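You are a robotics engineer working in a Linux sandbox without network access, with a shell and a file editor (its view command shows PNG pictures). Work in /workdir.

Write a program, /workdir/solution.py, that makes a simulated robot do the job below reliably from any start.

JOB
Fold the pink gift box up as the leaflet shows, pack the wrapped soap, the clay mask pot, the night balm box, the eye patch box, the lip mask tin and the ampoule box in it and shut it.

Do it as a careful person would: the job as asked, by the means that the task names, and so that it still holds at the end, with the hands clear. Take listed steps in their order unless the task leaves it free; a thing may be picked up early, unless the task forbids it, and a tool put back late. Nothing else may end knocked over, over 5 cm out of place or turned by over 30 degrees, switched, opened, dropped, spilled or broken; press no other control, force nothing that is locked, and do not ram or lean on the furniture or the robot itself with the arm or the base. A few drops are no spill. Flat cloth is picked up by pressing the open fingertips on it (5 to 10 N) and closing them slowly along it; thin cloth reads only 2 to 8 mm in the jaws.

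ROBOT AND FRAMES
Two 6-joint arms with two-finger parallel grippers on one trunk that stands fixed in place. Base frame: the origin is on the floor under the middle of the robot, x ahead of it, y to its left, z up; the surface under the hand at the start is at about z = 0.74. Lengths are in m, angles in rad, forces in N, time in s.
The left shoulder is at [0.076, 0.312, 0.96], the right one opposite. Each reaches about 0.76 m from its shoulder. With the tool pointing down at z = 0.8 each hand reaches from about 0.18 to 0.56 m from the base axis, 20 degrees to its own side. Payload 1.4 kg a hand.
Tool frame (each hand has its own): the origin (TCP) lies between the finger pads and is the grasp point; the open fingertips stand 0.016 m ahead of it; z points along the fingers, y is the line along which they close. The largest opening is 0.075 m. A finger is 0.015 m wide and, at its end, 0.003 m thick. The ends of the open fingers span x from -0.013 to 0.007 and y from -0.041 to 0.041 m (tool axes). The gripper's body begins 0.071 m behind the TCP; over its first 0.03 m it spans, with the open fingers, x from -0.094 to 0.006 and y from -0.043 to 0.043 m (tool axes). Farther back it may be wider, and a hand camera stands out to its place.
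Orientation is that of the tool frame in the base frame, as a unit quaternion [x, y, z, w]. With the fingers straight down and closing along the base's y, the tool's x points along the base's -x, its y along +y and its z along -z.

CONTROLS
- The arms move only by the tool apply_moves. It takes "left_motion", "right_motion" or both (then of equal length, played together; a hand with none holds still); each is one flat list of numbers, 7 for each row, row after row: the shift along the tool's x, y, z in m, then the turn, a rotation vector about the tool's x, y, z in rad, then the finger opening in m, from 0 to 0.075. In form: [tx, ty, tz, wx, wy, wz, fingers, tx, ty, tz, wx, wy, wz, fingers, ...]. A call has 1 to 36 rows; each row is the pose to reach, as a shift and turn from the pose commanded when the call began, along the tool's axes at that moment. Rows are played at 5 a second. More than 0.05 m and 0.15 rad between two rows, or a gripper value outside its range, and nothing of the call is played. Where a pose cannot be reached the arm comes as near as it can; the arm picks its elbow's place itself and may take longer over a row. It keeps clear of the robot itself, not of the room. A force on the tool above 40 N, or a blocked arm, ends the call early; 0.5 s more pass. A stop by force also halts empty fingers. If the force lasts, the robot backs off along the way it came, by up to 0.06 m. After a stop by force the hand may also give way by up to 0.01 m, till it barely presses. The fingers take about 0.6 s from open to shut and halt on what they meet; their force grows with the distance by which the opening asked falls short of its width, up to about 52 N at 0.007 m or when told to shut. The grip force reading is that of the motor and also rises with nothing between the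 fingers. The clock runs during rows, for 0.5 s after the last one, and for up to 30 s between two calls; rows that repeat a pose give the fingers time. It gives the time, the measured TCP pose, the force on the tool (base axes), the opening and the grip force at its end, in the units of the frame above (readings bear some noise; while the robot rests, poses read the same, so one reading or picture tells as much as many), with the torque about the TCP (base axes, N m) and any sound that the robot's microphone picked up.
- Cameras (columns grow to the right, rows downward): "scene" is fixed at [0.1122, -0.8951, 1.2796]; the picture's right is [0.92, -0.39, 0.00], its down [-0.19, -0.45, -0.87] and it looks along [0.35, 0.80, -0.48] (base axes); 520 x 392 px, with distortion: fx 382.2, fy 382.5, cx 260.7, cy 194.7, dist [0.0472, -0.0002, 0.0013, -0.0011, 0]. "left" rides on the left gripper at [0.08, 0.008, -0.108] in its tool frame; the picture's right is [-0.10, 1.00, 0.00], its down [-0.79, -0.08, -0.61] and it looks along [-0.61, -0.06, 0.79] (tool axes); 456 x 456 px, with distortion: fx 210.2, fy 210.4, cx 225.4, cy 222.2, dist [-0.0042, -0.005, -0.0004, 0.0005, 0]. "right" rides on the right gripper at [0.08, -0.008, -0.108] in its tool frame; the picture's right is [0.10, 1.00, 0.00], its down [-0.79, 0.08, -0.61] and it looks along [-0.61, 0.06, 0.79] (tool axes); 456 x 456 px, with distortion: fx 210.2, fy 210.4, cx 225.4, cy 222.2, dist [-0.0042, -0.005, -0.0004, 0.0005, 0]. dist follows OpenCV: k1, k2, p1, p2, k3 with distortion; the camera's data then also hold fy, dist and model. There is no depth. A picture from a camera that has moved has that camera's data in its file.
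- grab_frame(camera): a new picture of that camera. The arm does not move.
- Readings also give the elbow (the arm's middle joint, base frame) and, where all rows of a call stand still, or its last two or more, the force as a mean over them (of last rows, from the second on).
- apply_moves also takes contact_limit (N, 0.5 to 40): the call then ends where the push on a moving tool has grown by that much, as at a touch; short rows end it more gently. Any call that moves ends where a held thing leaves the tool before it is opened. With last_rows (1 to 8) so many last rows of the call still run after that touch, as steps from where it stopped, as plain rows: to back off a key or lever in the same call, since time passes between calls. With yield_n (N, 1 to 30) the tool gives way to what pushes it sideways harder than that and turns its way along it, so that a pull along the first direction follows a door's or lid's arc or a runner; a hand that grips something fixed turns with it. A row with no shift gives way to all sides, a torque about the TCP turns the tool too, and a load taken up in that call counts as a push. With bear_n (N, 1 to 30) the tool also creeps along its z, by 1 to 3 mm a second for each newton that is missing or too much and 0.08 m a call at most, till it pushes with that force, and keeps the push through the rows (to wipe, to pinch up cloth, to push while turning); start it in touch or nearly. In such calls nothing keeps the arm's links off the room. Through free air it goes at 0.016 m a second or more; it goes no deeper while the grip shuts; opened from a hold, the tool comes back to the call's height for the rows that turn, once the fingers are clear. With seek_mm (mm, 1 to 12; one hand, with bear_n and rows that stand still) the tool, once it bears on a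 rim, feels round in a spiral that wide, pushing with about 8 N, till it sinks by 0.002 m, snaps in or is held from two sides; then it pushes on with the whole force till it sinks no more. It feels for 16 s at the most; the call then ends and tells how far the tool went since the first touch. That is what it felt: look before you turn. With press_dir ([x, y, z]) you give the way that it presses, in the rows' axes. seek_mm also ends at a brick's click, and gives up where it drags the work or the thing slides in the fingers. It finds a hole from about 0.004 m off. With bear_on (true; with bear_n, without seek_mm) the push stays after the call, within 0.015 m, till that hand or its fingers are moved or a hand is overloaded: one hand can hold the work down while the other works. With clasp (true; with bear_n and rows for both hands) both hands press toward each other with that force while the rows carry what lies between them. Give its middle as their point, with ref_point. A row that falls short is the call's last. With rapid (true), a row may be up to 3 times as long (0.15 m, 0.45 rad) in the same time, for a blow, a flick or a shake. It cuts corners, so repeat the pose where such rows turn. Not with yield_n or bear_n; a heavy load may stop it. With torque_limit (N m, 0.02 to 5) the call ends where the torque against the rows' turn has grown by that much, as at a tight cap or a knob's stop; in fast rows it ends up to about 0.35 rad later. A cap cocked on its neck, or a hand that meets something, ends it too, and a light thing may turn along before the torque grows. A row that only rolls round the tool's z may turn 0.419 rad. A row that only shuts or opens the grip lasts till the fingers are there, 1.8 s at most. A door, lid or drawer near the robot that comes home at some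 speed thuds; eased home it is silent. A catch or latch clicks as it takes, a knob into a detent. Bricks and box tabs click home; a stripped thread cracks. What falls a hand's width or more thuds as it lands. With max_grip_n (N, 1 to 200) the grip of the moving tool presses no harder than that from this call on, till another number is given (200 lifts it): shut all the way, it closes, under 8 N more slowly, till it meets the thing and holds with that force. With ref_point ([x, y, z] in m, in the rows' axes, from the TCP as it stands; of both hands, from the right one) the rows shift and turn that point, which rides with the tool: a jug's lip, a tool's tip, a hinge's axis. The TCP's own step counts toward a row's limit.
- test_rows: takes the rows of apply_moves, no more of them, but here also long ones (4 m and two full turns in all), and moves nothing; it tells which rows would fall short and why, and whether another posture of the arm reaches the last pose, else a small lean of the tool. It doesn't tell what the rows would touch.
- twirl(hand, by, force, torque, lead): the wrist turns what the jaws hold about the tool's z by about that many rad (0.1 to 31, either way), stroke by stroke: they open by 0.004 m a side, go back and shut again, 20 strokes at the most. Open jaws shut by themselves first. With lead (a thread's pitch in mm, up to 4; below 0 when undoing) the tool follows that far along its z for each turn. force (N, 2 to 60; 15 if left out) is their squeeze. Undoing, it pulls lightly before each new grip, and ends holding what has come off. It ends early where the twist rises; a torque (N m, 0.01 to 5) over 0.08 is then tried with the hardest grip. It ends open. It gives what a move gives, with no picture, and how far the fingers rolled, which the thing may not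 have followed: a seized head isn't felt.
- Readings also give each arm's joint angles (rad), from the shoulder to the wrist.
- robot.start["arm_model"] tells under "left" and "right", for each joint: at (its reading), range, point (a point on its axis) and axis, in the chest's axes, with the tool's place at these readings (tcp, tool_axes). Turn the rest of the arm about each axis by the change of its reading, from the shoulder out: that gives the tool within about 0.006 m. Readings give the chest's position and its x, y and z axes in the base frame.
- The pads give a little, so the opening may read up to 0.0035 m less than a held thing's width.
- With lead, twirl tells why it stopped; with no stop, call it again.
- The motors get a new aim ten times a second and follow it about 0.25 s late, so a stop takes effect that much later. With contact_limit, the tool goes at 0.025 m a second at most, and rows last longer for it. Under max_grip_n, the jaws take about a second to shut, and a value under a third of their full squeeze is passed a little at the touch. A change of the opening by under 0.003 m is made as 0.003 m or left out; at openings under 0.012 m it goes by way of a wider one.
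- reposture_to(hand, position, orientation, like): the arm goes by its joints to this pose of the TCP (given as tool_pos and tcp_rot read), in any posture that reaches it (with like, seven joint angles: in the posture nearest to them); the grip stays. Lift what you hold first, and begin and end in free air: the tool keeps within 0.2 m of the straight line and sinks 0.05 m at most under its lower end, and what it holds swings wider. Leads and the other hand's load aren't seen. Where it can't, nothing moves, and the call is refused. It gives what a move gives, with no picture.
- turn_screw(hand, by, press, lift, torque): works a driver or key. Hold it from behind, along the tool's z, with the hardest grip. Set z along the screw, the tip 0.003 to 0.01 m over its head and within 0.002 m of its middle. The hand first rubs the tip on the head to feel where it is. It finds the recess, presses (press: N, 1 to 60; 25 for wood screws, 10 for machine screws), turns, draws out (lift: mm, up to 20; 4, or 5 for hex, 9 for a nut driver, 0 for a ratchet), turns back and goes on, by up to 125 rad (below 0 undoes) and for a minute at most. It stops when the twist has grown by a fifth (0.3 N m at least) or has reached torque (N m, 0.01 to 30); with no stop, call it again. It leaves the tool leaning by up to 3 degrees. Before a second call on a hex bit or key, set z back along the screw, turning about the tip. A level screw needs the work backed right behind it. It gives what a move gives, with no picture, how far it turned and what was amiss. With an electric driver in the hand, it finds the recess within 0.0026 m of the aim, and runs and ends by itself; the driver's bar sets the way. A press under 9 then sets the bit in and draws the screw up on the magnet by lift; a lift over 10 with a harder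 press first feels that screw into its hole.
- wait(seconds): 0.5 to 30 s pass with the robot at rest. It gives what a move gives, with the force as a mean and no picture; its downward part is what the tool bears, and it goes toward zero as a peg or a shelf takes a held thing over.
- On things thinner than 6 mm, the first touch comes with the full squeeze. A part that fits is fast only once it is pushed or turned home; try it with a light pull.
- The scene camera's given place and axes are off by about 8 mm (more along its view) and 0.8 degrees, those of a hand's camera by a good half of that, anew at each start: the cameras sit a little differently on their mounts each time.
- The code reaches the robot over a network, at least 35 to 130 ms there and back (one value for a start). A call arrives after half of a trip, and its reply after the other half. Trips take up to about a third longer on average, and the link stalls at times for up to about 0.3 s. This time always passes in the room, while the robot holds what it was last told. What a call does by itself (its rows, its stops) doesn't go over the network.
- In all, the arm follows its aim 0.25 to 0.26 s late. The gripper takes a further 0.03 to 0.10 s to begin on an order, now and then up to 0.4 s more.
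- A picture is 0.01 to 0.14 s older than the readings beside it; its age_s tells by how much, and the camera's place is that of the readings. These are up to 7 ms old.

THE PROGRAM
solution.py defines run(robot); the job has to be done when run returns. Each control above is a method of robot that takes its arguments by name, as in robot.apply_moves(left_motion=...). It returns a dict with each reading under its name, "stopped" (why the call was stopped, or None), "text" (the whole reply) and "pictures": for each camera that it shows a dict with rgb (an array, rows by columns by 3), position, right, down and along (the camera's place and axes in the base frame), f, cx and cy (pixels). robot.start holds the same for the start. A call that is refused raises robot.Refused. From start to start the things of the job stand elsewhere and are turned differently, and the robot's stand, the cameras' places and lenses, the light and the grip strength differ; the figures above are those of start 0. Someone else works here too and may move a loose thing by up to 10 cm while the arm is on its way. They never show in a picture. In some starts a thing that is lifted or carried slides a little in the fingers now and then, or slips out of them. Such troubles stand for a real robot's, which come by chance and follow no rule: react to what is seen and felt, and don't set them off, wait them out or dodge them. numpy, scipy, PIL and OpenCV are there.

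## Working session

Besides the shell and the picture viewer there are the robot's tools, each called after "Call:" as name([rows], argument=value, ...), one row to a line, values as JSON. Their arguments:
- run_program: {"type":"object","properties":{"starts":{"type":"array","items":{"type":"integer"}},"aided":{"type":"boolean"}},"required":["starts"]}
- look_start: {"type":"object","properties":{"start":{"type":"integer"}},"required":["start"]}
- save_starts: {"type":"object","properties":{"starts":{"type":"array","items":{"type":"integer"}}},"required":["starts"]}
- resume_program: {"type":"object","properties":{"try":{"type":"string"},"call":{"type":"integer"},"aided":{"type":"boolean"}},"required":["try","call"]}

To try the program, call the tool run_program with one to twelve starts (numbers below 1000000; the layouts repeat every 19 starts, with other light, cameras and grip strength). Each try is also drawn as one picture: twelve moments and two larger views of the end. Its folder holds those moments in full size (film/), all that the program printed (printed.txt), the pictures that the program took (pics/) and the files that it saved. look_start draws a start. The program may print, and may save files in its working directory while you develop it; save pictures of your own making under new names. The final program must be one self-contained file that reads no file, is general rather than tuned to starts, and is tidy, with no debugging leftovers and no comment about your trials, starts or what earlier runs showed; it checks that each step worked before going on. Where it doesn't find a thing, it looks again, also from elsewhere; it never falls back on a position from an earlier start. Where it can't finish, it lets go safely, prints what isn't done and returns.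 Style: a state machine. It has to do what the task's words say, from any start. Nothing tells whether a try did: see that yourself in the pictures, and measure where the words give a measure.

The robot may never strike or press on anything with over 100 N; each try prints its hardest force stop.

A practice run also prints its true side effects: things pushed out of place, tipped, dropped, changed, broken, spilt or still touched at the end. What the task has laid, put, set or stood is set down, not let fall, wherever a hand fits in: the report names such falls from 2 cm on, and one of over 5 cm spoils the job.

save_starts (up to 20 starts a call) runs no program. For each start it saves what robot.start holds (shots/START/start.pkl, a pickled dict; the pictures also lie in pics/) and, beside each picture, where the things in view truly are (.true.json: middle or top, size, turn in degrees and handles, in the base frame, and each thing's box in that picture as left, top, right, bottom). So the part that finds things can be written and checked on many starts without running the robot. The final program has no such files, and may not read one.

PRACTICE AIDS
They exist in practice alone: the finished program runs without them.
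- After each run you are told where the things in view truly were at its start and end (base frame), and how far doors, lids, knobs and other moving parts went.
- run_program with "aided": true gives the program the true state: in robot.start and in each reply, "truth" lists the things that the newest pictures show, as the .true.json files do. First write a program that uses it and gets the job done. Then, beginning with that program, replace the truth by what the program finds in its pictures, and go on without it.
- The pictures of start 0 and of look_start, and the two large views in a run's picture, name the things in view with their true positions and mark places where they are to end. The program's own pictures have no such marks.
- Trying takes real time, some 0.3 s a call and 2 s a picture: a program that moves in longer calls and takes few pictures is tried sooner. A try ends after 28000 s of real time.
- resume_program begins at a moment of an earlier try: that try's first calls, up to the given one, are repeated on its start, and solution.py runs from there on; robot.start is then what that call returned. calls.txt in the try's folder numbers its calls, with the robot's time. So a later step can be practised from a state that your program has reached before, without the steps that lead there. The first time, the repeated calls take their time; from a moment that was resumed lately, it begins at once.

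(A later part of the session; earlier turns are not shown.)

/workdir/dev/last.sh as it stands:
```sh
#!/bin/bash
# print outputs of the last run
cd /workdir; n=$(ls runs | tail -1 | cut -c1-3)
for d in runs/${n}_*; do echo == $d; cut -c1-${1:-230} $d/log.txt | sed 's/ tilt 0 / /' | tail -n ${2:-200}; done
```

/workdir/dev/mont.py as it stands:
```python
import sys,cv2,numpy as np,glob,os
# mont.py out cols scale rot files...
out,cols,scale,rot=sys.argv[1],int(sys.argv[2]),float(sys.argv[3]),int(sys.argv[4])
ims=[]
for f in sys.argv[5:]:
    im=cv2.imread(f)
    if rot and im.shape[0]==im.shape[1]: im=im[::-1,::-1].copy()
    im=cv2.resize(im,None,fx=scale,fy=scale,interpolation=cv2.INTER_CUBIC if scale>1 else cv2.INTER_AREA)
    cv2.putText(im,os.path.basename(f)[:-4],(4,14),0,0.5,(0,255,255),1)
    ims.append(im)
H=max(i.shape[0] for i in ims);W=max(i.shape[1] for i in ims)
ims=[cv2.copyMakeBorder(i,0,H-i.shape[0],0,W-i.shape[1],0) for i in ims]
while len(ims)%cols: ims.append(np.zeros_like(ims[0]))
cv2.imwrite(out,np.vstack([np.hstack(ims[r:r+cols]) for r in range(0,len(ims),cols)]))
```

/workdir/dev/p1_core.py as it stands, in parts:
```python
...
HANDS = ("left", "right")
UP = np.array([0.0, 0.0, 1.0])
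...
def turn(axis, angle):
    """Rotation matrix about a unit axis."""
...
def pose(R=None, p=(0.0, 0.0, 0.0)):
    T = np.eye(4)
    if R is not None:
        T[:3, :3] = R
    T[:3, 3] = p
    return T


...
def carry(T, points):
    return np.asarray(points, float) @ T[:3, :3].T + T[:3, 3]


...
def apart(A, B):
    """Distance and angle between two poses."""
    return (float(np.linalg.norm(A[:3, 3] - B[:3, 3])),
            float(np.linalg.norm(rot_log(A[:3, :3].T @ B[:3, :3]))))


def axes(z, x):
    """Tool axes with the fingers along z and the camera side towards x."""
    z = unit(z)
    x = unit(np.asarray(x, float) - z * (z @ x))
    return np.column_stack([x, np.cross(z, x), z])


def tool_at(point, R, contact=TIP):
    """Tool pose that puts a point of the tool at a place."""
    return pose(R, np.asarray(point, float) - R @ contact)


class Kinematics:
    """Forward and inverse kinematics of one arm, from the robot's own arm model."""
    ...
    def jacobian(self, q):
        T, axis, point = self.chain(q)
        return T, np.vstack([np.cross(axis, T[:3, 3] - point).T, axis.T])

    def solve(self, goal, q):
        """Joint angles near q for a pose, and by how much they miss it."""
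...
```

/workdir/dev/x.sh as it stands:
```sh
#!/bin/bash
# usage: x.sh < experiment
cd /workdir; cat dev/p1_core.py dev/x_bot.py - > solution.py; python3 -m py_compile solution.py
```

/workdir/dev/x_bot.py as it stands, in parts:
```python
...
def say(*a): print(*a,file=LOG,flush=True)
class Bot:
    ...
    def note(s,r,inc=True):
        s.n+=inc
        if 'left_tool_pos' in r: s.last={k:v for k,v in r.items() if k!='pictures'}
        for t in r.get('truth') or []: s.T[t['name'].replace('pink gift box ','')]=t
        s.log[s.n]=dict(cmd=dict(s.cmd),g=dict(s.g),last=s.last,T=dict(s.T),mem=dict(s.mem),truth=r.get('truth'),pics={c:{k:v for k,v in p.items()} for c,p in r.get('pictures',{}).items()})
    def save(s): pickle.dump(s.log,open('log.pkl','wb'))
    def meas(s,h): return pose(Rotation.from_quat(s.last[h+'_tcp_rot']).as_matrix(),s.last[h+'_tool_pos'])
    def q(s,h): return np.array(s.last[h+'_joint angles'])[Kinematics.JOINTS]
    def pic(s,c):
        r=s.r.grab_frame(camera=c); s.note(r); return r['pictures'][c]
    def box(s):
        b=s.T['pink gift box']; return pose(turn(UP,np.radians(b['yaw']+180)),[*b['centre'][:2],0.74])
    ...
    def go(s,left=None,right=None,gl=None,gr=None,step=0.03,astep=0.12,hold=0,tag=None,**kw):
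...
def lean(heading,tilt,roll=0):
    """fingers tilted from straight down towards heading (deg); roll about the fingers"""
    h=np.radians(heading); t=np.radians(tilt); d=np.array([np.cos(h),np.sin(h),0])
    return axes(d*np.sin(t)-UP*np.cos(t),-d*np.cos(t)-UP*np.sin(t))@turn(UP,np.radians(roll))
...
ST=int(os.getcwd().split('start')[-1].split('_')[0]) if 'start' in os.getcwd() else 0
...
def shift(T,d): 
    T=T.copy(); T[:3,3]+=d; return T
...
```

```bash
cd /workdir
cat >> dev/x_bot.py <<'EOF'
def corners(w): return np.array([[x,s*(w/2+t),0.016] for x in(-0.004,0.007) for s in(1,-1) for t in(0,0.003)])
def lowest(T,w): return carry(T,corners(w))[:,2].min()-0.74
def above(T,w,z):
    return shift(T,UP*max(0,z-lowest(T,w)))
EOF
dev/x.sh <<'EOF'
RESUME=('014_start0',25)
def main(b):
    B=b.box(); P=lambda u,v,z: carry(B,np.array([u,v,z])/1000)
    u,v=B[:3,0],B[:3,1]; h='right'; k=ST//19
    R0=axes(-UP,-v); a=v; ang=lambda: b.T['right side']['now']
    def s(t): say(t,'ang',ang(),'F',b.last['right_force'],'tq',b.last['right_ft_torque'][1],'box',b.T['pink gift box']['centre'],b.T['pink gift box']['tilt'],'L',b.last['left_force'][2])
    RL=lean(-55,30,0); B=b.box()
    b.go(left=tool_at(P(50,60,100),RL),gl=0.0); b.go(left=tool_at(P(50,60,22),RL),hold=1); b.go(left=tool_at(P(50,60,-22),RL),step=0.005,tag='pin')
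    B=b.box(); pad=np.array([0,0.037,0.016]); u,v=B[:3,0],B[:3,1]; R0=axes(-UP,-v); a=v
    def at(t,deep):
        R=turn(a,np.radians(min(-25+max(0,t-50)*0.6,15)))@R0
        return above(tool_at(P(-96-52*np.cos(np.radians(t)),-30,52*np.sin(np.radians(t))),R,pad-[0,0,deep]),0.074,0.004)
    t0=ang(); deep=0.008
    b.go(right=shift(at(t0,deep),-0.008*u+0.05*UP)); b.go(right=shift(at(t0,deep),-0.008*u),hold=1); say(lowest(b.meas(h),0.074))
    b.go(right=shift(at(t0,deep),0.006*u),step=0.004); s('touch')
    t=t0
    for top in (20,30,45,60):
        B=b.box()
        b.go(right=[shift(at(t,deep+0.003),0.007*u) for t in np.arange(t+3,top+1,3)]); s(top); t=top
    if ang()<40: return
    def tip(t,r=40): return tool_at(P(-96-r*np.cos(np.radians(t)),-30,r*np.sin(np.radians(t))),R0,pad)
    b.go(right=tip(70,36)); s(70)
    for top in (75,90,105,120,135,150):
        B=b.box()
        b.go(right=[tip(t) for t in np.arange(75,top+1,7.5)],hold=1); s(top)
        b.go(right=[tip(t,40) for t in np.arange(top,59,-7.5)],hold=1); s('at 60')
        b.go(right=[tip(t,40) for t in np.arange(60,29,-7.5)],hold=1); s('at 30')
        b.go(right=[tip(t,40) for t in np.arange(30,76,7.5)]);
    b.go(right=shift(b.cmd[h],-0.06*u)); s('free')
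    b.note(b.r.wait(seconds=20)); s('later')
    b.go(right=shift(b.cmd[h],0.06*UP),left=shift(b.cmd['left'],0.08*UP)); b.pic('scene'); b.pic('right')
EOF
```

```text
(no output)
```

Call:
resume_program(try="014_start0", call=25, aided=true)

```text
start 0: the program ran to its end; ended at 154 s after 40 calls; force stops 0; side effects: none; picture: runs/016_start0/film.png
truly, at the start (base frame, m): pink gift box middle [0.423, -0.202, 0.741], turned -176.0 degrees; wrapped soap middle [0.517, 0.177, 0.755], turned -103.0 degrees; pink gift box inside top [0.423, -0.203, 0.742], turned -176.0 degrees; clay mask pot middle [0.505, 0.088, 0.755], turned -86.0 degrees; night balm box middle [0.585, 0.077, 0.755], turned -104.0 degrees; eye patch box middle [0.438, 0.188, 0.754], turned -94.0 degrees; lip mask tin middle [0.426, 0.099, 0.753], turned -107.0 degrees; ampoule box middle [0.597, 0.166, 0.753], turned -95.0 degrees; pink gift box right front ear middle [0.294, -0.11, 0.741], turned to -0.0 degrees (shut 90.0, open 0.0); pink gift box inner wall middle [0.411, -0.045, 0.741], turned to -0.0 degrees (shut 90.0, open 0.0); pink gift box wall top middle [0.414, -0.073, 0.741], turned to -0.0 degrees (shut 90.0, open 0.0); pink gift box front wall middle [0.416, -0.101, 0.741], turned to -0.0 degrees (shut 90.0, open 0.0); pink gift box right side middle [0.301, -0.211, 0.741], turned to 0.0 degrees (shut 90.0, open 0.0); pink gift box right back ear middle [0.309, -0.31, 0.741], turned to 0.0 degrees (shut 90.0, open 0.0); pink gift box left front ear middle [0.537, -0.092, 0.741], turned to -0.0 degrees (shut 90.0, open 0.0); pink gift box back wall middle [0.43, -0.302, 0.741], turned to -0.0 degrees (shut 90.0, open 0.0)
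truly, at the end (base frame, m): pink gift box middle [0.436, -0.223, 0.741], turned -169.0 degrees; wrapped soap middle [0.517, 0.177, 0.755], turned -103.0 degrees; pink gift box inside top [0.437, -0.225, 0.742], turned -169.0 degrees; clay mask pot middle [0.505, 0.088, 0.755], turned -86.0 degrees; night balm box middle [0.585, 0.077, 0.755], turned -104.0 degrees; eye patch box middle [0.438, 0.188, 0.754], turned -94.0 degrees; lip mask tin middle [0.426, 0.099, 0.753], turned -107.0 degrees; pink gift box front wall middle [0.418, -0.124, 0.741], turned to 0.0 degrees (shut 90.0, open 0.0); pink gift box wall top middle [0.413, -0.096, 0.741], turned to -0.0 degrees (shut 90.0, open 0.0); pink gift box right side middle [0.328, -0.244, 0.763], turned to 57.7 degrees (shut 90.0, open 0.0); pink gift box inner wall middle [0.408, -0.069, 0.741], turned to -0.0 degrees (shut 90.0, open 0.0); pink gift box left front ear middle [0.537, -0.101, 0.741], turned to 0.0 degrees (shut 90.0, open 0.0); pink gift box right back ear middle [0.347, -0.342, 0.763], turned to 0.0 degrees (shut 90.0, open 0.0); pink gift box left side middle [0.556, -0.201, 0.741], turned to 0.0 degrees (shut 90.0, open 0.0); pink gift box right front ear middle [0.31, -0.144, 0.763], turned to 0.0 degrees (shut 90.0, open 0.0); pink gift box back wall middle [0.455, -0.322, 0.741], turned to -0.0 degrees (shut 90.0, open 0.0)
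truly, parts that move: pink gift box right front ear turns from 90 (shut) to 0 (open) degrees: -0 at the start, -0 to -0 on the way, 0 at the end; pink gift box inner wall turns from 90 (shut) to 0 (open) degrees: -0 at the start, -0 to -0 on the way, -0 at the end; pink gift box wall top turns from 90 (shut) to 0 (open) degrees: -0 at the start, -0 to -0 on the way, -0 at the end; pink gift box front wall turns from 90 (shut) to 0 (open) degrees: -0 at the start, -0 to -0 on the way, 0 at the end; pink gift box right side turns from 90 (shut) to 0 (open) degrees: 0 at the start, 0 to 104.1 on the way, 57.7 at the end; pink gift box right back ear turns from 90 (shut) to 0 (open) degrees: 0 at the start, 0 to 0 on the way, 0 at the end; pink gift box left front ear turns from 90 (shut) to 0 (open) degrees: -0 at the start, -0 to -0 on the way, 0 at the end; pink gift box back wall turns from 90 (shut) to 0 (open) degrees: -0 at the start, -0 to -0 on the way, -0 at the end
```

```bash
cd /workdir && dev/last.sh 150
```

```text
== runs/016_start0
#28 pin l: tip [ 463.  -144.4  737.6] err [ 4.4 -5.5 19.6] F [-7.9, 8.9, 23.2] w 0.0  box [0.42, -0.21, 0.741] -175.0  right side=11.0;
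0.003262062620626227
touch ang 11.7 F [-3.7, -0.3, 1.5] tq -0.02 box [0.422, -0.213, 0.741] 0 L 20.6
20 ang 15.0 F [-1.7, 1.3, -3.9] tq -0.06 box [0.425, -0.215, 0.741] 0 L 19.0
30 ang 24.2 F [-1.1, 1.0, -4.1] tq -0.06 box [0.427, -0.217, 0.741] 0 L 18.2
45 ang 37.8 F [-1.7, 0.1, -5.6] tq -0.06 box [0.43, -0.219, 0.741] 0 L 16.0
60 ang 54.3 F [-5.4, -0.8, 0.7] tq -0.03 box [0.433, -0.221, 0.741] 0 L 15.9
70 ang 71.9 F [-4.2, -0.1, 0.0] tq -0.08 box [0.433, -0.221, 0.741] 0 L 15.6
75 ang 73.4 F [-5.5, -0.7, 0.3] tq -0.09 box [0.435, -0.222, 0.741] 0 L 14.1
at 60 ang 58.1 F [2.8, 1.3, -2.0] tq 0.05 box [0.435, -0.223, 0.741] 0 L 14.1
at 30 ang 36.9 F [1.1, -0.1, 1.7] tq 0.08 box [0.435, -0.223, 0.741] 0 L 13.6
90 ang 81.2 F [-6.1, -0.7, 0.9] tq 0.01 box [0.436, -0.223, 0.741] 0 L 13.3
at 60 ang 59.7 F [3.7, 0.1, -1.3] tq 0.1 box [0.436, -0.223, 0.741] 0 L 13.7
at 30 ang 39.8 F [0.7, 0.0, 0.9] tq 0.06 box [0.436, -0.223, 0.741] 0 L 14.0
105 ang 85.7 F [-6.7, -1.1, 1.2] tq 0.11 box [0.436, -0.223, 0.741] 0 L 14.5
at 60 ang 61.9 F [2.9, 1.3, -0.8] tq 0.09 box [0.437, -0.223, 0.741] 0 L 14.2
at 30 ang 44.3 F [1.4, -0.5, 0.1] tq 0.12 box [0.437, -0.223, 0.741] 0 L 13.7
120 ang 98.9 F [-8.4, -1.9, 4.5] tq -0.28 box [0.437, -0.224, 0.741] 0 L 13.2
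at 60 ang 64.8 F [3.0, 0.9, -1.7] tq 0.04 box [0.437, -0.224, 0.741] 0 L 13.1
at 30 ang 45.6 F [1.1, 0.0, 0.6] tq 0.08 box [0.437, -0.224, 0.741] 0 L 14.6
135 ang 100.3 F [-12.1, -3.2, 5.5] tq -0.53 box [0.437, -0.224, 0.741] 0 L 12.2
at 60 ang 64.3 F [3.5, -0.3, -1.5] tq 0.08 box [0.437, -0.224, 0.741] 0 L 14.3
at 30 ang 54.9 F [0.7, -0.2, 0.7] tq 0.02 box [0.437, -0.224, 0.741] 0 L 13.4
150 ang 104.1 F [-10.6, -4.0, 4.4] tq -0.24 box [0.437, -0.224, 0.741] 0 L 14.1
at 60 ang 62.8 F [3.2, 1.3, -2.5] tq 0.06 box [0.437, -0.224, 0.741] 0 L 13.6
at 30 ang 57.7 F [1.2, 0.5, 0.1] tq 0.03 box [0.437, -0.224, 0.741] 0 L 13.4
free ang 57.7 F [2.5, -0.4, -1.6] tq 0.03 box [0.437, -0.224, 0.741] 0 L 13.6
later ang 57.7 F [2.1, -0.1, -0.8] tq 0.05 box [0.437, -0.224, 0.741] 0 L 12.3
```

```bash
cd /workdir
ls runs/016_start0/film runs/016_start0/pics; cat runs/016_start0/calls.txt | tail -22 | cut -c1-150; python3 dev/mont.py v/a.png 3 1 0 runs/016_start0/film/0[6-9]*.png runs/016_start0/film/1*.png
```

```text
runs/016_start0/film:
00_59s.png
01_66s.png
02_77s.png
03_82s.png
04_87s.png
05_93s.png
06_105s.png
07_111s.png
08_119s.png
09_127s.png
10_154s.png
11_154s.png

runs/016_start0/pics:
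087_scene.json
087_scene.png
088_right.json
088_right.png
44 94.6 s apply_moves
45 96.4 s apply_moves
46 98.6 s apply_moves
47 100.5 s apply_moves
48 102.5 s apply_moves
49 104.7 s apply_moves
50 107.4 s apply_moves
51 109.2 s apply_moves
52 111.2 s apply_moves
53 113.8 s apply_moves
54 116.9 s apply_moves
55 118.7 s apply_moves
56 120.8 s apply_moves
57 123.6 s apply_moves
58 127.0 s apply_moves
59 128.8 s apply_moves
60 130.9 s apply_moves
61 132.1 s apply_moves
62 152.7 s wait
63 154.0 s apply_moves
64 154.1 s grab_frame
65 154.2 s grab_frame
```

View /workdir/v/a.png

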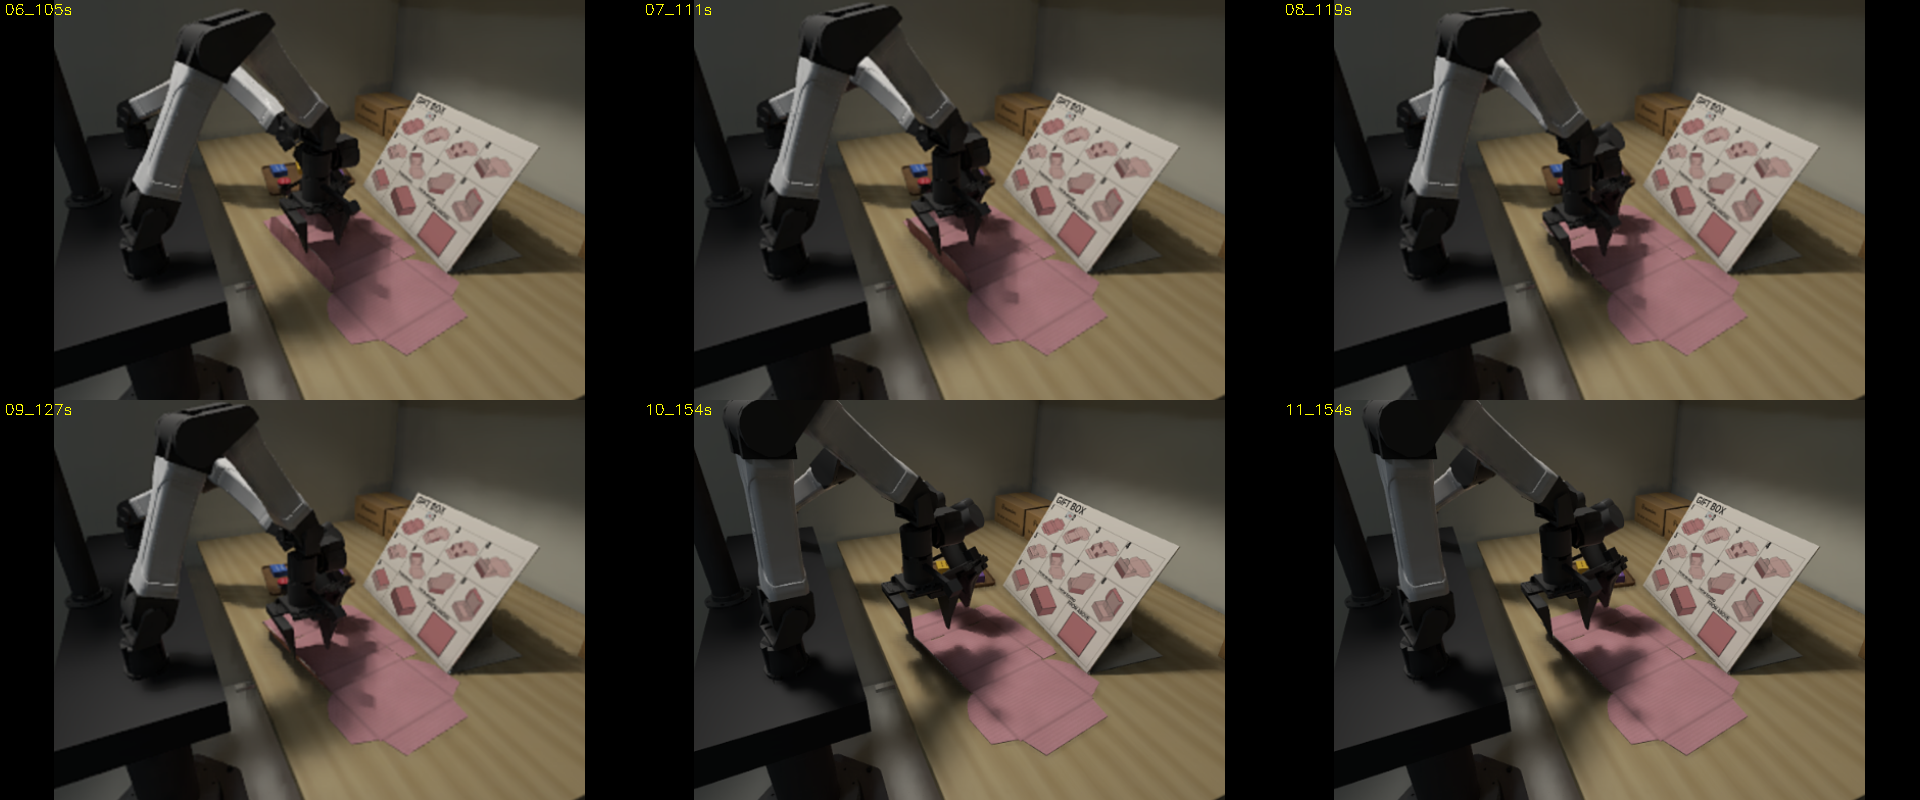

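```bash
cd /workdir && cat > dev/fitk.py <<'EOF'
import sys,pickle,glob
exec(open('/workdir/dev/p1_core.py').read())
np.set_printoptions(linewidth=200,suppress=True,precision=3)
import __main__
for run in sys.argv[1:]:
    L=pickle.load(open(f'/workdir/runs/{run}/log.pkl','rb'))
    for h in HANDS:
        K=Kinematics(L[0]['start'],h); D=[];Tq=[]; prev=None
        for n in sorted(L)[1:]:
            e=L[n]; r=e['last']; q=np.array(r[h+'_joint angles'])[K.JOINTS]
            if prev is not None and np.abs(q-prev).max()<1e-4: continue
            prev=q
            qc,m=K.solve(e['cmd'][h],q)
            if m>1e-3 or np.abs(qc-q).max()>0.3: continue
            T,J=K.jacobian(q); D.append(q-qc); Tq.append(J.T@np.r_[r[h+'_force'],r[h+'_ft_torque']])
        if len(D)<10: continue
        D=np.array(D);Tq=np.array(Tq); print(run,h,len(D))
        for j in range(6):
            A=np.c_[D[:,j],np.ones(len(D))]; c=np.linalg.lstsq(A,Tq[:,j],rcond=None)[0]; res=Tq[:,j]-A@c
            print('  j',j,'k %.1f off %.2f res %.2f | dq range %.3f %.3f tau %.2f %.2f'%(c[0],c[1],res.std(),D[:,j].min(),D[:,j].max(),Tq[:,j].min(),Tq[:,j].max()))
EOF
python3 dev/fitk.py 012_start0 014_start19 013_start19; python3 -c "
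import pickle;s=pickle.load(open('/workdir/shots/0/start.pkl','rb'));import json
m=s['arm_model']['right']
for k,v in m.items(): print(k,v)"
```

```text
012_start0 right 73
  j 0 k 179.0 off 0.43 res 0.47 | dq range -0.004 0.009 tau -0.41 2.29
  j 1 k 260.8 off -0.85 res 0.97 | dq range -0.022 0.008 tau -6.78 0.69
  j 2 k 144.0 off -0.98 res 0.80 | dq range -0.012 0.006 tau -3.61 0.46
  j 3 k 13.4 off -0.05 res 0.50 | dq range -0.052 0.051 tau -1.05 1.10
  j 4 k 5.9 off 0.03 res 0.18 | dq range -0.014 0.047 tau -0.31 0.47
  j 5 k 10.2 off -0.02 res 0.07 | dq range -0.015 0.033 tau -0.23 0.22
014_start19 right 25
  j 0 k 137.0 off 0.44 res 0.74 | dq range -0.004 0.007 tau -0.35 2.23
  j 1 k 242.4 off -1.17 res 1.21 | dq range -0.019 0.012 tau -6.53 0.67
  j 2 k 157.0 off -0.52 res 0.77 | dq range -0.014 0.004 tau -2.98 0.81
  j 3 k 26.5 off -0.36 res 0.52 | dq range -0.013 0.049 tau -0.98 1.41
  j 4 k -1.4 off 0.04 res 0.16 | dq range -0.018 0.020 tau -0.26 0.34
  j 5 k 10.6 off -0.02 res 0.09 | dq range -0.013 0.036 tau -0.18 0.33
013_start19 left 18
  j 0 k -8.7 off 0.02 res 0.18 | dq range -0.001 0.002 tau -0.31 0.49
  j 1 k 268.0 off 0.06 res 0.50 | dq range -0.024 0.003 tau -6.98 1.17
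  j 2 k -1.0 off -0.80 res 1.40 | dq range -0.008 0.008 tau -3.19 1.91
  j 3 k 1.3 off 0.09 res 0.44 | dq range -0.029 0.018 tau -0.30 1.78
  j 4 k -1.2 off -0.04 res 0.10 | dq range -0.004 0.012 tau -0.19 0.17
  j 5 k 8.4 off 0.00 res 0.05 | dq range 0.000 0.014 tau -0.09 0.16
013_start19 right 40
  j 0 k 138.0 off 0.08 res 0.53 | dq range -0.004 0.006 tau -0.33 1.72
  j 1 k 214.3 off -0.64 res 1.26 | dq range -0.018 0.010 tau -5.85 0.65
  j 2 k 183.6 off -0.22 res 0.94 | dq range -0.013 0.007 tau -3.51 1.83
  j 3 k 3.0 off 0.16 res 0.75 | dq range -0.019 0.040 tau -1.11 1.15
  j 4 k -0.2 off 0.03 res 0.11 | dq range -0.018 0.021 tau -0.17 0.30
  j 5 k 12.7 off -0.03 res 0.11 | dq range -0.012 0.036 tau -0.26 0.26
at [0.76794, 0.30316, 0.0, 1.37462, 1.457, 1.57045, 0.76027]
range [[-2.58309, 3.01942], [-1.53589, 2.05949], [0.0, 0.0], [0.03491, 3.05433], [-1.53589, 1.53589], [0.03491, 3.10669], [-2.05949, 2.05949]]
point [[0.06, -0.3, -0.0409], [0.0744, -0.2861, 0.0], [0.0744, -0.2861, 0.0], [0.1311, -0.2313, 0.252], [0.3109, -0.0577, 0.2854], [0.3397, -0.0299, 0.2117], [0.3115, -0.0572, 0.1761]]
axis [[0.0, 0.0, 1.0], [-0.6946, 0.7194, 0.0], [0.0, 0.0, 0.0], [-0.6946, 0.7194, 0.0], [-0.6946, 0.7194, 0.0], [-0.7194, -0.6946, -0.0068], [0.0047, 0.0049, -1.0]]
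slides [False, False, False, False, False, False, False]
tcp [0.2681, -0.0569, 0.0449]
tool_axes [[-1.0, -0.0076, -0.0047], [-0.0076, 1.0, 0.0049], [0.0047, 0.0049, -1.0]]
```

```bash
cd /workdir && cat > dev/fitk2.py <<'EOF'
import sys,pickle,glob
exec(open('/workdir/dev/p1_core.py').read())
np.set_printoptions(linewidth=200,suppress=True,precision=2)
run,h,a,z=sys.argv[1],sys.argv[2],int(sys.argv[3]),int(sys.argv[4])
L=pickle.load(open(f'/workdir/runs/{run}/log.pkl','rb'));K=Kinematics(L[0]['start'],h)
for n in range(a,z):
    e=L[n]; r=e['last']; q=np.array(r[h+'_joint angles'])[K.JOINTS]
    qc,m=K.solve(e['cmd'][h],q); T,J=K.jacobian(q)
    M=pose(Rotation.from_quat(r[h+'_tcp_rot']).as_matrix(),r[h+'_tool_pos'])
    print(n,((q-qc)*1000).round().astype(int),J.T@np.r_[r[h+'_force'],r[h+'_ft_torque']],r[h+'_force'],r[h+'_ft_torque'],(np.array(apart(M,T))*1000).round(1))
EOF
python3 dev/fitk2.py 014_start19 right 1 18
```

```text
1 [ 4 -7 -4 30  5 36] [ 0.07 -0.27 -0.1   0.15  0.    0.11] [-0.6, 0.4, 1.5] [-0.06, 0.0, -0.08] [0.4 2.2]
2 [ 4 -3  4 10 -6  6] [-0.33 -0.4  -0.01  0.23  0.19  0.06] [-0.1, -1.2, 2.4] [0.05, 0.07, -0.05] [0.4 1.5]
3 [  6 -18  -6  42   6   8] [ 1.92 -6.53 -2.9   0.35  0.25  0.06] [-6.3, 4.8, 26.9] [0.15, -0.86, 0.19] [0.5 1.6]
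4 [  2 -18  -5  37   7   6] [ 2.13 -6.24 -2.75  0.62 -0.04  0.07] [-6.2, 5.8, 26.9] [0.08, -0.41, 0.16] [0.2 1.6]
5 [  7 -16  -6  33  20  14] [ 1.05 -5.06 -2.43  0.7  -0.    0.28] [-1.7, 3.7, 18.2] [0.11, -0.63, -0.02] [0.3 3.3]
6 [  4 -10  -6  31  16  21] [ 0.25 -2.63 -1.06  0.69  0.15  0.17] [-0.2, 0.9, 9.5] [0.01, -0.28, 0.01] [0.4 0.9]
7 [ 2 -6  0  0 17 16] [ 0.1  -0.3   0.81  0.91 -0.01  0.19] [-2.8, -0.6, 3.1] [-0.03, -0.09, 0.01] [0.9 2.7]
8 [  2   6   2 -10   3  10] [ 0.42  0.4  -0.68 -0.98 -0.26 -0.13] [1.5, 2.2, -3.5] [0.0, -0.07, -0.01] [0.5 0.8]
9 [  0  10  -4  19 -16 -10] [-0.02  0.09 -0.59 -0.54 -0.02 -0.15] [2.3, 0.6, -1.5] [0.03, 0.07, 0.04] [0.6 2.5]
10 [ -4   2  -2   9 -12  -7] [-0.35 -0.34 -0.26  0.05  0.27 -0.11] [0.9, -1.4, 1.6] [0.03, 0.08, 0.07] [0.3 0.7]
11 [  3 -14 -14  46   6   6] [ 1.84 -6.18 -1.9   0.87  0.31  0.13] [-8.6, 3.6, 27.6] [0.17, -0.98, 0.23] [0.6 2.6]
12 [  3 -13 -14  42  11   7] [ 1.92 -6.09 -2.28  0.79  0.09  0.08] [-7.1, 4.6, 27.2] [0.16, -0.55, 0.2] [0.1 0.6]
13 [  2 -12  -9  37   9  16] [ 0.99 -4.76 -1.82  1.11 -0.05  0.24] [-2.7, 2.9, 18.7] [0.16, -0.54, 0.05] [0.4 2.1]
14 [-2 -7  1 23 20 16] [-0.14 -1.22  0.48  1.18  0.15  0.26] [-2.5, -1.2, 6.8] [0.03, -0.14, -0.05] [0.3 1. ]
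15 [ 2 -1  0 -9 10  7] [ 0.3  -0.24 -0.63 -0.44 -0.07 -0.03] [1.1, 1.5, -0.5] [-0.07, -0.08, 0.01] [0.5 1.3]
16 [  0   8   1 -13   2   5] [ 0.18  0.67  0.04 -0.5  -0.11 -0.06] [0.0, 0.7, -3.1] [-0.02, -0.06, 0.0] [0.4 1.8]
17 [ -2   5  -2  19 -18  -9] [-0.02 -0.29 -0.94 -0.58  0.04 -0.16] [2.5, 0.6, -0.1] [0.05, 0.05, 0.05] [0.3 2.8]
```

```bash
cd /workdir && dev/x.sh <<'EOF'
def main(b):
    B=b.box(); P=lambda u,v,z: carry(B,np.array([u,v,z])/1000)
    h='right'; b.go(right=tool_at(P(-20,-20,80),lean(0,0)),gr=0.0); D=[];Tq=[]
    def rec():
        r=b.last; q=b.q(h); qc,m=b.K[h].solve(b.cmd[h],q); T,J=b.K[h].jacobian(q)
        D.append(q-qc); Tq.append(J.T@np.r_[r[h+'_force'],r[h+'_ft_torque']])
    for (hd,t,roll,g) in ((0,0,0,0),(180,15,-70,0.07),(90,25,-90,0.07),(-90,25,90,0.07),(0,20,0,0),(90,20,-30,0.07)):
        R=lean(hd,t,0)@turn(UP,np.radians(roll)) if abs(hd)==90 else turn(np.cross(-UP,[np.cos(np.radians(hd)),np.sin(np.radians(hd)),0]),np.radians(t))@lean(0,0,roll)
        T=tool_at(P(-60,-20,40),R); T=shift(T,UP*(0.002-lowest(T,g)))
        b.go(right=shift(T,UP*0.04),gr=g); b.go(right=shift(T,UP*0.006),hold=5); rec()
        for d in (3,6,9):
            b.go(right=shift(T,-UP*d/1000),hold=5); rec()
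            if b.last['right_force'][2]>22: break
        b.go(right=shift(T,UP*0.04),hold=5); rec()
    D=np.array(D);Tq=np.array(Tq)
    for j in range(6):
        A=np.c_[D[:,j],np.ones(len(D))]; c=np.linalg.lstsq(A,Tq[:,j],rcond=None)[0]; res=Tq[:,j]-A@c
        say('  j',j,'k %.1f off %.2f res %.2f | dq range %.3f %.3f tau %.2f %.2f'%(c[0],c[1],res.std(),D[:,j].min(),D[:,j].max(),Tq[:,j].min(),Tq[:,j].max()))
    np.save('cal.npy',np.array([D,Tq]))
EOF
```

```text
(no output)
```

Call:
run_program(starts=[0,19], aided=true)

```text
start 0: the program ran to its end; ended at 68 s after 37 calls; force stops 0; side effects: none; picture: runs/017_start0/film.png
truly, at the start (base frame, m): pink gift box middle [0.423, -0.202, 0.741], turned -176.0 degrees; wrapped soap middle [0.517, 0.177, 0.755], turned -103.0 degrees; pink gift box inside top [0.423, -0.203, 0.742], turned -176.0 degrees; clay mask pot middle [0.505, 0.088, 0.755], turned -86.0 degrees; night balm box middle [0.585, 0.077, 0.755], turned -104.0 degrees; eye patch box middle [0.438, 0.188, 0.754], turned -94.0 degrees; lip mask tin middle [0.426, 0.099, 0.753], turned -107.0 degrees; ampoule box middle [0.597, 0.166, 0.753], turned -95.0 degrees; pink gift box right front ear middle [0.294, -0.11, 0.741], turned to -0.0 degrees (shut 90.0, open 0.0); pink gift box inner wall middle [0.411, -0.045, 0.741], turned to -0.0 degrees (shut 90.0, open 0.0); pink gift box wall top middle [0.414, -0.073, 0.741], turned to -0.0 degrees (shut 90.0, open 0.0); pink gift box front wall middle [0.416, -0.101, 0.741], turned to -0.0 degrees (shut 90.0, open 0.0); pink gift box right side middle [0.301, -0.211, 0.741], turned to 0.0 degrees (shut 90.0, open 0.0); pink gift box right back ear middle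 [0.309, -0.31, 0.741], turned to 0.0 degrees (shut 90.0, open 0.0); pink gift box left front ear middle [0.537, -0.092, 0.741], turned to -0.0 degrees (shut 90.0, open 0.0); pink gift box back wall middle [0.43, -0.302, 0.741], turned to -0.0 degrees (shut 90.0, open 0.0)
truly, at the end (base frame, m): pink gift box middle [0.423, -0.204, 0.741], turned -176.0 degrees; wrapped soap middle [0.517, 0.177, 0.755], turned -103.0 degrees; pink gift box inside top [0.423, -0.205, 0.742], turned -176.0 degrees; clay mask pot middle [0.505, 0.088, 0.755], turned -86.0 degrees; night balm box middle [0.585, 0.077, 0.755], turned -104.0 degrees; eye patch box middle [0.438, 0.188, 0.754], turned -94.0 degrees; lip mask tin middle [0.426, 0.099, 0.753], turned -107.0 degrees; pink gift box right side middle [0.301, -0.212, 0.741], turned to 0.0 degrees (shut 90.0, open 0.0); pink gift box back wall middle [0.43, -0.304, 0.741], turned to 0.0 degrees (shut 90.0, open 0.0); pink gift box front wall middle [0.415, -0.103, 0.741], turned to 0.0 degrees (shut 90.0, open 0.0); pink gift box right back ear middle [0.308, -0.312, 0.741], turned to 0.0 degrees (shut 90.0, open 0.0); pink gift box right front ear middle [0.294, -0.111, 0.741], turned to 0.0 degrees (shut 90.0, open 0.0); pink gift box wall top middle [0.413, -0.075, 0.741], turned to 0.0 degrees (shut 90.0, open 0.0); pink gift box left side middle [0.544, -0.195, 0.741], turned to 0.0 degrees (shut 90.0, open 0.0); pink gift box inner wall middle [0.411, -0.047, 0.741], turned to 0.0 degrees (shut 90.0, open 0.0); pink gift box left back ear middle [0.551, -0.295, 0.741], turned to 0.0 degrees (shut 90.0, open 0.0)
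truly, parts that move: pink gift box right front ear turns from 90 (shut) to 0 (open) degrees: -0 at the start, -0 to -0 on the way, 0 at the end; pink gift box inner wall turns from 90 (shut) to 0 (open) degrees: -0 at the start, -0 to -0 on the way, 0 at the end; pink gift box wall top turns from 90 (shut) to 0 (open) degrees: -0 at the start, -0 to -0 on the way, 0 at the end; pink gift box front wall turns from 90 (shut) to 0 (open) degrees: -0 at the start, -0 to -0 on the way, 0 at the end; pink gift box right side turns from 90 (shut) to 0 (open) degrees: 0 at the start, 0 to 0 on the way, 0 at the end; pink gift box right back ear turns from 90 (shut) to 0 (open) degrees: 0 at the start, 0 to 0 on the way, 0 at the end; pink gift box left front ear turns from 90 (shut) to 0 (open) degrees: -0 at the start, -0 to -0 on the way, -0 at the end; pink gift box back wall turns from 90 (shut) to 0 (open) degrees: -0 at the start, -0 to -0 on the way, 0 at the end

start 19: the program ran to its end; ended at 65 s after 37 calls; force stops 0; side effects: none; picture: runs/017_start19/film.png
truly, at the start (base frame, m): pink gift box middle [0.423, -0.202, 0.741], turned -176.0 degrees; wrapped soap middle [0.517, 0.177, 0.755], turned -103.0 degrees; pink gift box inside top [0.423, -0.203, 0.742], turned -176.0 degrees; clay mask pot middle [0.505, 0.088, 0.755], turned -86.0 degrees; night balm box middle [0.585, 0.077, 0.755], turned -104.0 degrees; eye patch box middle [0.438, 0.188, 0.754], turned -94.0 degrees; lip mask tin middle [0.426, 0.099, 0.753], turned -107.0 degrees; ampoule box middle [0.597, 0.166, 0.753], turned -95.0 degrees; pink gift box right front ear middle [0.294, -0.11, 0.741], turned to -0.0 degrees (shut 90.0, open 0.0); pink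 gift box right side middle [0.301, -0.211, 0.741], turned to 0.0 degrees (shut 90.0, open 0.0); pink gift box wall top middle [0.414, -0.073, 0.741], turned to -0.0 degrees (shut 90.0, open 0.0); pink gift box front wall middle [0.416, -0.101, 0.741], turned to -0.0 degrees (shut 90.0, open 0.0); pink gift box inner wall middle [0.411, -0.045, 0.741], turned to -0.0 degrees (shut 90.0, open 0.0); pink gift box right back ear middle [0.309, -0.31, 0.741], turned to 0.0 degrees (shut 90.0, open 0.0); pink gift box back wall middle [0.43, -0.302, 0.741], turned to -0.0 degrees (shut 90.0, open 0.0); pink gift box left front ear middle [0.537, -0.092, 0.741], turned to -0.0 degrees (shut 90.0, open 0.0)
truly, at the end (base frame, m): pink gift box middle [0.422, -0.205, 0.741], turned -176.0 degrees; wrapped soap middle [0.517, 0.177, 0.755], turned -103.0 degrees; pink gift box inside top [0.422, -0.206, 0.742], turned -176.0 degrees; clay mask pot middle [0.505, 0.088, 0.755], turned -86.0 degrees; night balm box middle [0.585, 0.077, 0.755], turned -104.0 degrees; eye patch box middle [0.438, 0.188, 0.754], turned -94.0 degrees; lip mask tin middle [0.426, 0.099, 0.753], turned -107.0 degrees; pink gift box right side middle [0.3, -0.213, 0.741], turned to 0.0 degrees (shut 90.0, open 0.0); pink gift box back wall middle [0.429, -0.305, 0.741], turned to 0.0 degrees (shut 90.0, open 0.0); pink gift box front wall middle [0.414, -0.104, 0.741], turned to 0.0 degrees (shut 90.0, open 0.0); pink gift box right back ear middle [0.308, -0.313, 0.741], turned to 0.0 degrees (shut 90.0, open 0.0); pink gift box right front ear middle [0.293, -0.112, 0.741], turned to 0.0 degrees (shut 90.0, open 0.0); pink gift box wall top middle [0.412, -0.076, 0.741], turned to -0.0 degrees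 (shut 90.0, open 0.0); pink gift box inner wall middle [0.41, -0.048, 0.741], turned to -0.0 degrees (shut 90.0, open 0.0); pink gift box left side middle [0.544, -0.196, 0.741], turned to 0.0 degrees (shut 90.0, open 0.0); pink gift box left back ear middle [0.55, -0.296, 0.741], turned to 0.0 degrees (shut 90.0, open 0.0)
truly, parts that move: pink gift box right front ear turns from 90 (shut) to 0 (open) degrees: -0 at the start, -0 to -0 on the way, 0 at the end; pink gift box right side turns from 90 (shut) to 0 (open) degrees: 0 at the start, 0 to 0 on the way, 0 at the end; pink gift box wall top turns from 90 (shut) to 0 (open) degrees: -0 at the start, -0 to -0 on the way, -0 at the end; pink gift box front wall turns from 90 (shut) to 0 (open) degrees: -0 at the start, -0 to -0 on the way, 0 at the end; pink gift box inner wall turns from 90 (shut) to 0 (open) degrees: -0 at the start, -0 to -0 on the way, -0 at the end; pink gift box right back ear turns from 90 (shut) to 0 (open) degrees: 0 at the start, 0 to 0 on the way, 0 at the end; pink gift box back wall turns from 90 (shut) to 0 (open) degrees: -0 at the start, -0 to -0 on the way, 0 at the end; pink gift box left front ear turns from 90 (shut) to 0 (open) degrees: -0 at the start, -0 to -0 on the way, -0 at the end
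```

```bash
cd /workdir && dev/last.sh 150; python3 -c "
import numpy as np,glob
np.set_printoptions(linewidth=200,suppress=True,precision=2)
D,T=np.load(sorted(glob.glob('runs/*_start0/cal.npy'))[-1])
for d,t in zip(D,T): print((d*1000).round().astype(int),t)" | head -16
```

```text
== runs/017_start0
  !! reach right 0.21205416685496892 [ 0.0421  0.1602  2.4298  0.5316  1.135  -2.0595]
  !! reach right 0.21205416762611085 [ 0.0421  0.2821  2.4721  0.3673  1.135  -2.0595]
  !! reach right 0.21205416762611168 [ 0.0421  0.3177  2.4798  0.324   1.135  -2.0595]
  !! reach right 0.21205416762611148 [ 0.0421  0.3299  2.4821  0.3096  1.135  -2.0595]
  !! reach right 0.21205416762611157 [ 0.0421  0.3421  2.4842  0.2953  1.135  -2.0595]
  !! reach right 0.21205416763067603 [ 0.0421  0.1602  2.4298  0.5316  1.135  -2.0595]
  !! reach right 0.19789274582870825 [ 0.5388  0.4131  2.1233  0.84    1.9421 -2.0595]
  !! reach right 0.10220483430805706 [ 0.5388  0.5097  2.1543  0.7124  1.9421 -2.0595]
  !! reach right 0.10220483430805696 [ 0.5388  0.5374  2.1595  0.6796  1.9421 -2.0595]
  !! reach right 0.10220483430805694 [ 0.5388  0.5468  2.1609  0.6687  1.9421 -2.0595]
  !! reach right 0.10220483430805699 [ 0.5388  0.5563  2.1622  0.6579  1.9421 -2.0595]
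  !! reach right 0.10220483430805703 [ 0.5388  0.4131  2.1233  0.84    1.9421 -2.0595]
  !! reach right 0.6321502954122953 [0.2551 0.2556 2.3217 0.2256 1.6571 0.2402]
  j 0 k -1.1 off 0.29 res 0.47 | dq range -0.106 0.303 tau -0.82 1.42
  j 1 k 1.0 off -1.41 res 2.09 | dq range -0.018 0.669 tau -6.69 0.77
  j 2 k 0.5 off -0.42 res 1.17 | dq range -0.929 0.005 tau -3.45 1.60
  j 3 k -0.5 off 0.38 res 0.81 | dq range -0.010 1.417 tau -1.33 1.26
  j 4 k -0.2 off 0.05 res 0.13 | dq range -0.273 0.497 tau -0.23 0.37
  j 5 k 0.0 off 0.02 res 0.13 | dq range -2.291 0.172 tau -0.23 0.24
== runs/017_start19
  !! reach right 0.21212925266748142 [ 0.0417  0.1596  2.43    0.5322  1.1351 -2.0595]
  !! reach right 0.21212925344305286 [ 0.0417  0.2814  2.4723  0.3681  1.1351 -2.0595]
  !! reach right 0.21212925344305364 [ 0.0417  0.317   2.48    0.3247  1.1351 -2.0595]
  !! reach right 0.2121292534430537 [ 0.0417  0.3291  2.4823  0.3103  1.1351 -2.0595]
  !! reach right 0.21212925344305375 [ 0.0417  0.3414  2.4843  0.296   1.1351 -2.0595]
  !! reach right 0.21212925344767072 [ 0.0417  0.1596  2.43    0.5322  1.1351 -2.0595]
  !! reach right 0.19796469350637305 [ 0.5386  0.4124  2.1235  0.8405  1.9422 -2.0595]
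  !! reach right 0.10224412357834889 [ 0.5386  0.509   2.1546  0.7129  1.9422 -2.0595]
  !! reach right 0.10224412357834886 [ 0.5386  0.5366  2.1597  0.6801  1.9422 -2.0595]
  !! reach right 0.10224412357834889 [ 0.5386  0.546   2.1612  0.6692  1.9422 -2.0595]
  !! reach right 0.1022441235783488 [ 0.5386  0.5555  2.1625  0.6584  1.9422 -2.0595]
  !! reach right 0.10224412357834894 [ 0.5386  0.4124  2.1235  0.8405  1.9422 -2.0595]
  !! reach right 0.6328489524150083 [0.255  0.2541 2.3229 0.2259 1.6571 0.2401]
  j 0 k -0.6 off 0.26 res 0.45 | dq range -0.103 0.310 tau -0.50 1.40
  j 1 k 0.4 off -1.35 res 2.02 | dq range -0.017 0.669 tau -7.01 0.67
  j 2 k 0.5 off -0.48 res 1.03 | dq range -0.923 0.009 tau -3.31 1.38
  j 3 k -0.3 off 0.29 res 0.68 | dq range -0.009 1.416 tau -1.21 1.52
  j 4 k -0.4 off 0.08 res 0.10 | dq range -0.272 0.497 tau -0.22 0.37
  j 5 k -0.0 off 0.02 res 0.11 | dq range -2.291 0.174 tau -0.23 0.28
[-1 -6  3  5  5 -5] [ 0.06  0.14  1.09  0.88  0.01 -0.05]
[ 0 -8  1 10  5 -5] [-0.45 -1.16 -0.65  0.07  0.22 -0.08]
[  0 -12   0  20   5  -5] [-0.25 -3.09 -0.88  0.9   0.06 -0.06]
[ -1 -18  -4  31   5  -5] [-0.26 -5.42 -2.61  0.73  0.01 -0.02]
[ -1   3   5 -10   5  -5] [ 0.11  0.22 -0.61 -0.7  -0.    0.04]
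[ 0 -3 -1 11  1  7] [ 0.1  -0.27  0.21  0.42 -0.04  0.1 ]
[ 0 -3 -2 11  1  7] [ 0.05 -0.76 -0.22  0.31  0.04  0.08]
[ 0 -7 -5 20  3  7] [ 0.01 -1.87  0.07  1.13  0.15  0.16]
[  0 -11  -7  28  10   7] [ 0.39 -3.69 -0.99  1.16  0.17  0.16]
[ 0  9 -2 -3  8  7] [ 0.03  0.77  0.4  -0.17 -0.06  0.01]
[ 211   32 -133   75  261    6] [ 0.08 -0.82 -0.67 -0.14  0.01  0.01]
[ 213   17 -122   76  261    6] [-0.11 -0.59 -0.41 -0.03  0.12  0.04]
[ 211   14 -117   74  261    6] [ 0.01 -0.58 -0.22  0.09  0.05  0.  ]
[ 213    7 -112   79  261    6] [-0.05 -0.71 -0.21  0.14  0.07  0.06]
[ 213  100 -179   44  261    6] [-0.31  0.71  0.51  0.02  0.14  0.06]
[-106  467 -725  731 -273  155] [-0.2  -0.99 -0.05  0.69  0.16  0.08]
```

```bash
cd /workdir
python3 - <<'EOF'
import json,glob,numpy as np
for s in range(19):
    T={}
    for f in glob.glob(f'/workdir/shots/{s}/pics/*.true.json'):
        for t in json.load(open(f))['things']: T[t['name']]=t
    b=T['pink gift box']; it=[t['centre'][:2] for n,t in T.items() if 'pink' not in n and 'centre' in t]
    it=np.array(it); c=it.mean(0)
    print(s,'box',b['centre'][:2],round((b['yaw']+360)%360-180),'tray',c.round(3),len(it),'dy %.3f'%(c[1]-b['centre'][1]),'dx %.3f'%(c[0]-b['centre'][0]), 'xmax',it[:,0].max(),'ymin',it[:,1].min())
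EOF
ls v; cat dev/rect.py | head -40
```

```text
0 box [0.423, -0.202] 4 tray [0.511 0.132] 6 dy 0.335 dx 0.088 xmax 0.597 ymin 0.077
1 box [0.417, -0.141] 0 tray [0.558 0.167] 7 dy 0.308 dx 0.141 xmax 0.639 ymin 0.12
2 box [0.385, -0.135] -29 tray [0.514 0.221] 6 dy 0.356 dx 0.129 xmax 0.598 ymin 0.168
3 box [0.382, -0.294] 20 tray [0.459 0.076] 6 dy 0.370 dx 0.077 xmax 0.542 ymin 0.025
4 box [0.374, -0.272] -15 tray [0.52  0.076] 6 dy 0.348 dx 0.146 xmax 0.604 ymin 0.023
5 box [0.446, -0.199] -4 tray [0.512 0.2  ] 7 dy 0.399 dx 0.066 xmax 0.599 ymin 0.142
6 box [0.356, -0.243] 1 tray [0.464 0.139] 6 dy 0.382 dx 0.108 xmax 0.545 ymin 0.092
7 box [0.457, -0.307] 5 tray [0.514 0.096] 6 dy 0.403 dx 0.057 xmax 0.595 ymin 0.049
8 box [0.49, -0.119] -23 tray [0.625 0.277] 6 dy 0.396 dx 0.135 xmax 0.706 ymin 0.23
9 box [0.409, -0.27] -7 tray [0.518 0.08 ] 7 dy 0.350 dx 0.109 xmax 0.604 ymin 0.025
10 box [0.428, -0.233] -14 tray [0.554 0.116] 6 dy 0.349 dx 0.126 xmax 0.636 ymin 0.067
11 box [0.401, -0.216] 13 tray [0.508 0.113] 6 dy 0.329 dx 0.107 xmax 0.589 ymin 0.067
12 box [0.396, -0.145] -6 tray [0.52  0.178] 6 dy 0.323 dx 0.124 xmax 0.6 ymin 0.133
13 box [0.437, -0.239] -14 tray [0.507 0.121] 6 dy 0.360 dx 0.070 xmax 0.589 ymin 0.073
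14 box [0.397, -0.091] 1 tray [0.517 0.234] 6 dy 0.325 dx 0.120 xmax 0.603 ymin 0.177
15 box [0.496, -0.226] -4 tray [0.619 0.131] 6 dy 0.357 dx 0.123 xmax 0.705 ymin 0.076
16 box [0.386, -0.267] -21 tray [0.51  0.071] 6 dy 0.338 dx 0.124 xmax 0.593 ymin 0.019
17 box [0.413, -0.183] 0 tray [0.525 0.178] 6 dy 0.361 dx 0.112 xmax 0.608 ymin 0.128
18 box [0.317, -0.258] 4 tray [0.47  0.085] 7 dy 0.343 dx 0.153 xmax 0.557 ymin 0.027
a.png
all0.png
all1.png
b.png
r10.png
r12.png
r21.png
r8.png
exec(open('/workdir/dev/p1_core.py').read()); import pickle
L=pickle.load(open('runs/004_start0/log.pkl','rb'))
def proj(p,X):
    d=X-p['position']; x=d@p['right'];y=d@p['down'];z=d@p['along']
    x=x/z;y=y/z;k1,k2,p1,p2,k3=p['dist'];r=x*x+y*y;k=1+k1*r+k2*r*r
    return np.stack([p['f']*(x*k+2*p1*x*y+p2*(r+2*x*x))+p['cx'],p['fy']*(y*k+p1*(r+2*y*y)+2*p2*x*y)+p['cy']],-1)
B=pose(turn(UP,np.radians(4.1)),[0.423,-0.2022,0.742])
s=3
v,u=np.meshgrid(np.arange(200,-330,-1/s),np.arange(170,-170,-1/s))
X=carry(B,np.stack([u,v,0*u],-1)/1000)
out=[]
for n in (8,10,12,21):
    p=list(L[n]['pics'].values())[0]
    m=proj(p,X).astype(np.float32)
    im=cv2.remap(p['rgb'][...,::-1].copy(),m[...,0],m[...,1],cv2.INTER_CUBIC)
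    for a in range(-320,201,20):
        cv2.line(im,((200-a)*s,0),((200-a)*s,12),(0,255,255));cv2.putText(im,str(a),((200-a)*s-12,24),0,0.35,(0,255,255))
    for a in range(-160,161,20):
        cv2.line(im,(0,(170-a)*s),(12,(170-a)*s),(0,255,255));cv2.putText(im,str(a),(14,(170-a)*s+4),0,0.35,(0,255,255))
    for vv in (74.5,126.5,131.3,-74.5,-126.5,-268.5): cv2.line(im,(int((200-vv)*s),0),(int((200-vv)*s),2000),(255,255,0))
    for uu in (96,-96,148,-148): cv2.line(im,(0,int((170-uu)*s)),(3000,int((170-uu)*s)),(255,255,0))
    cv2.imwrite(f'v/r{n}.png',im)
```

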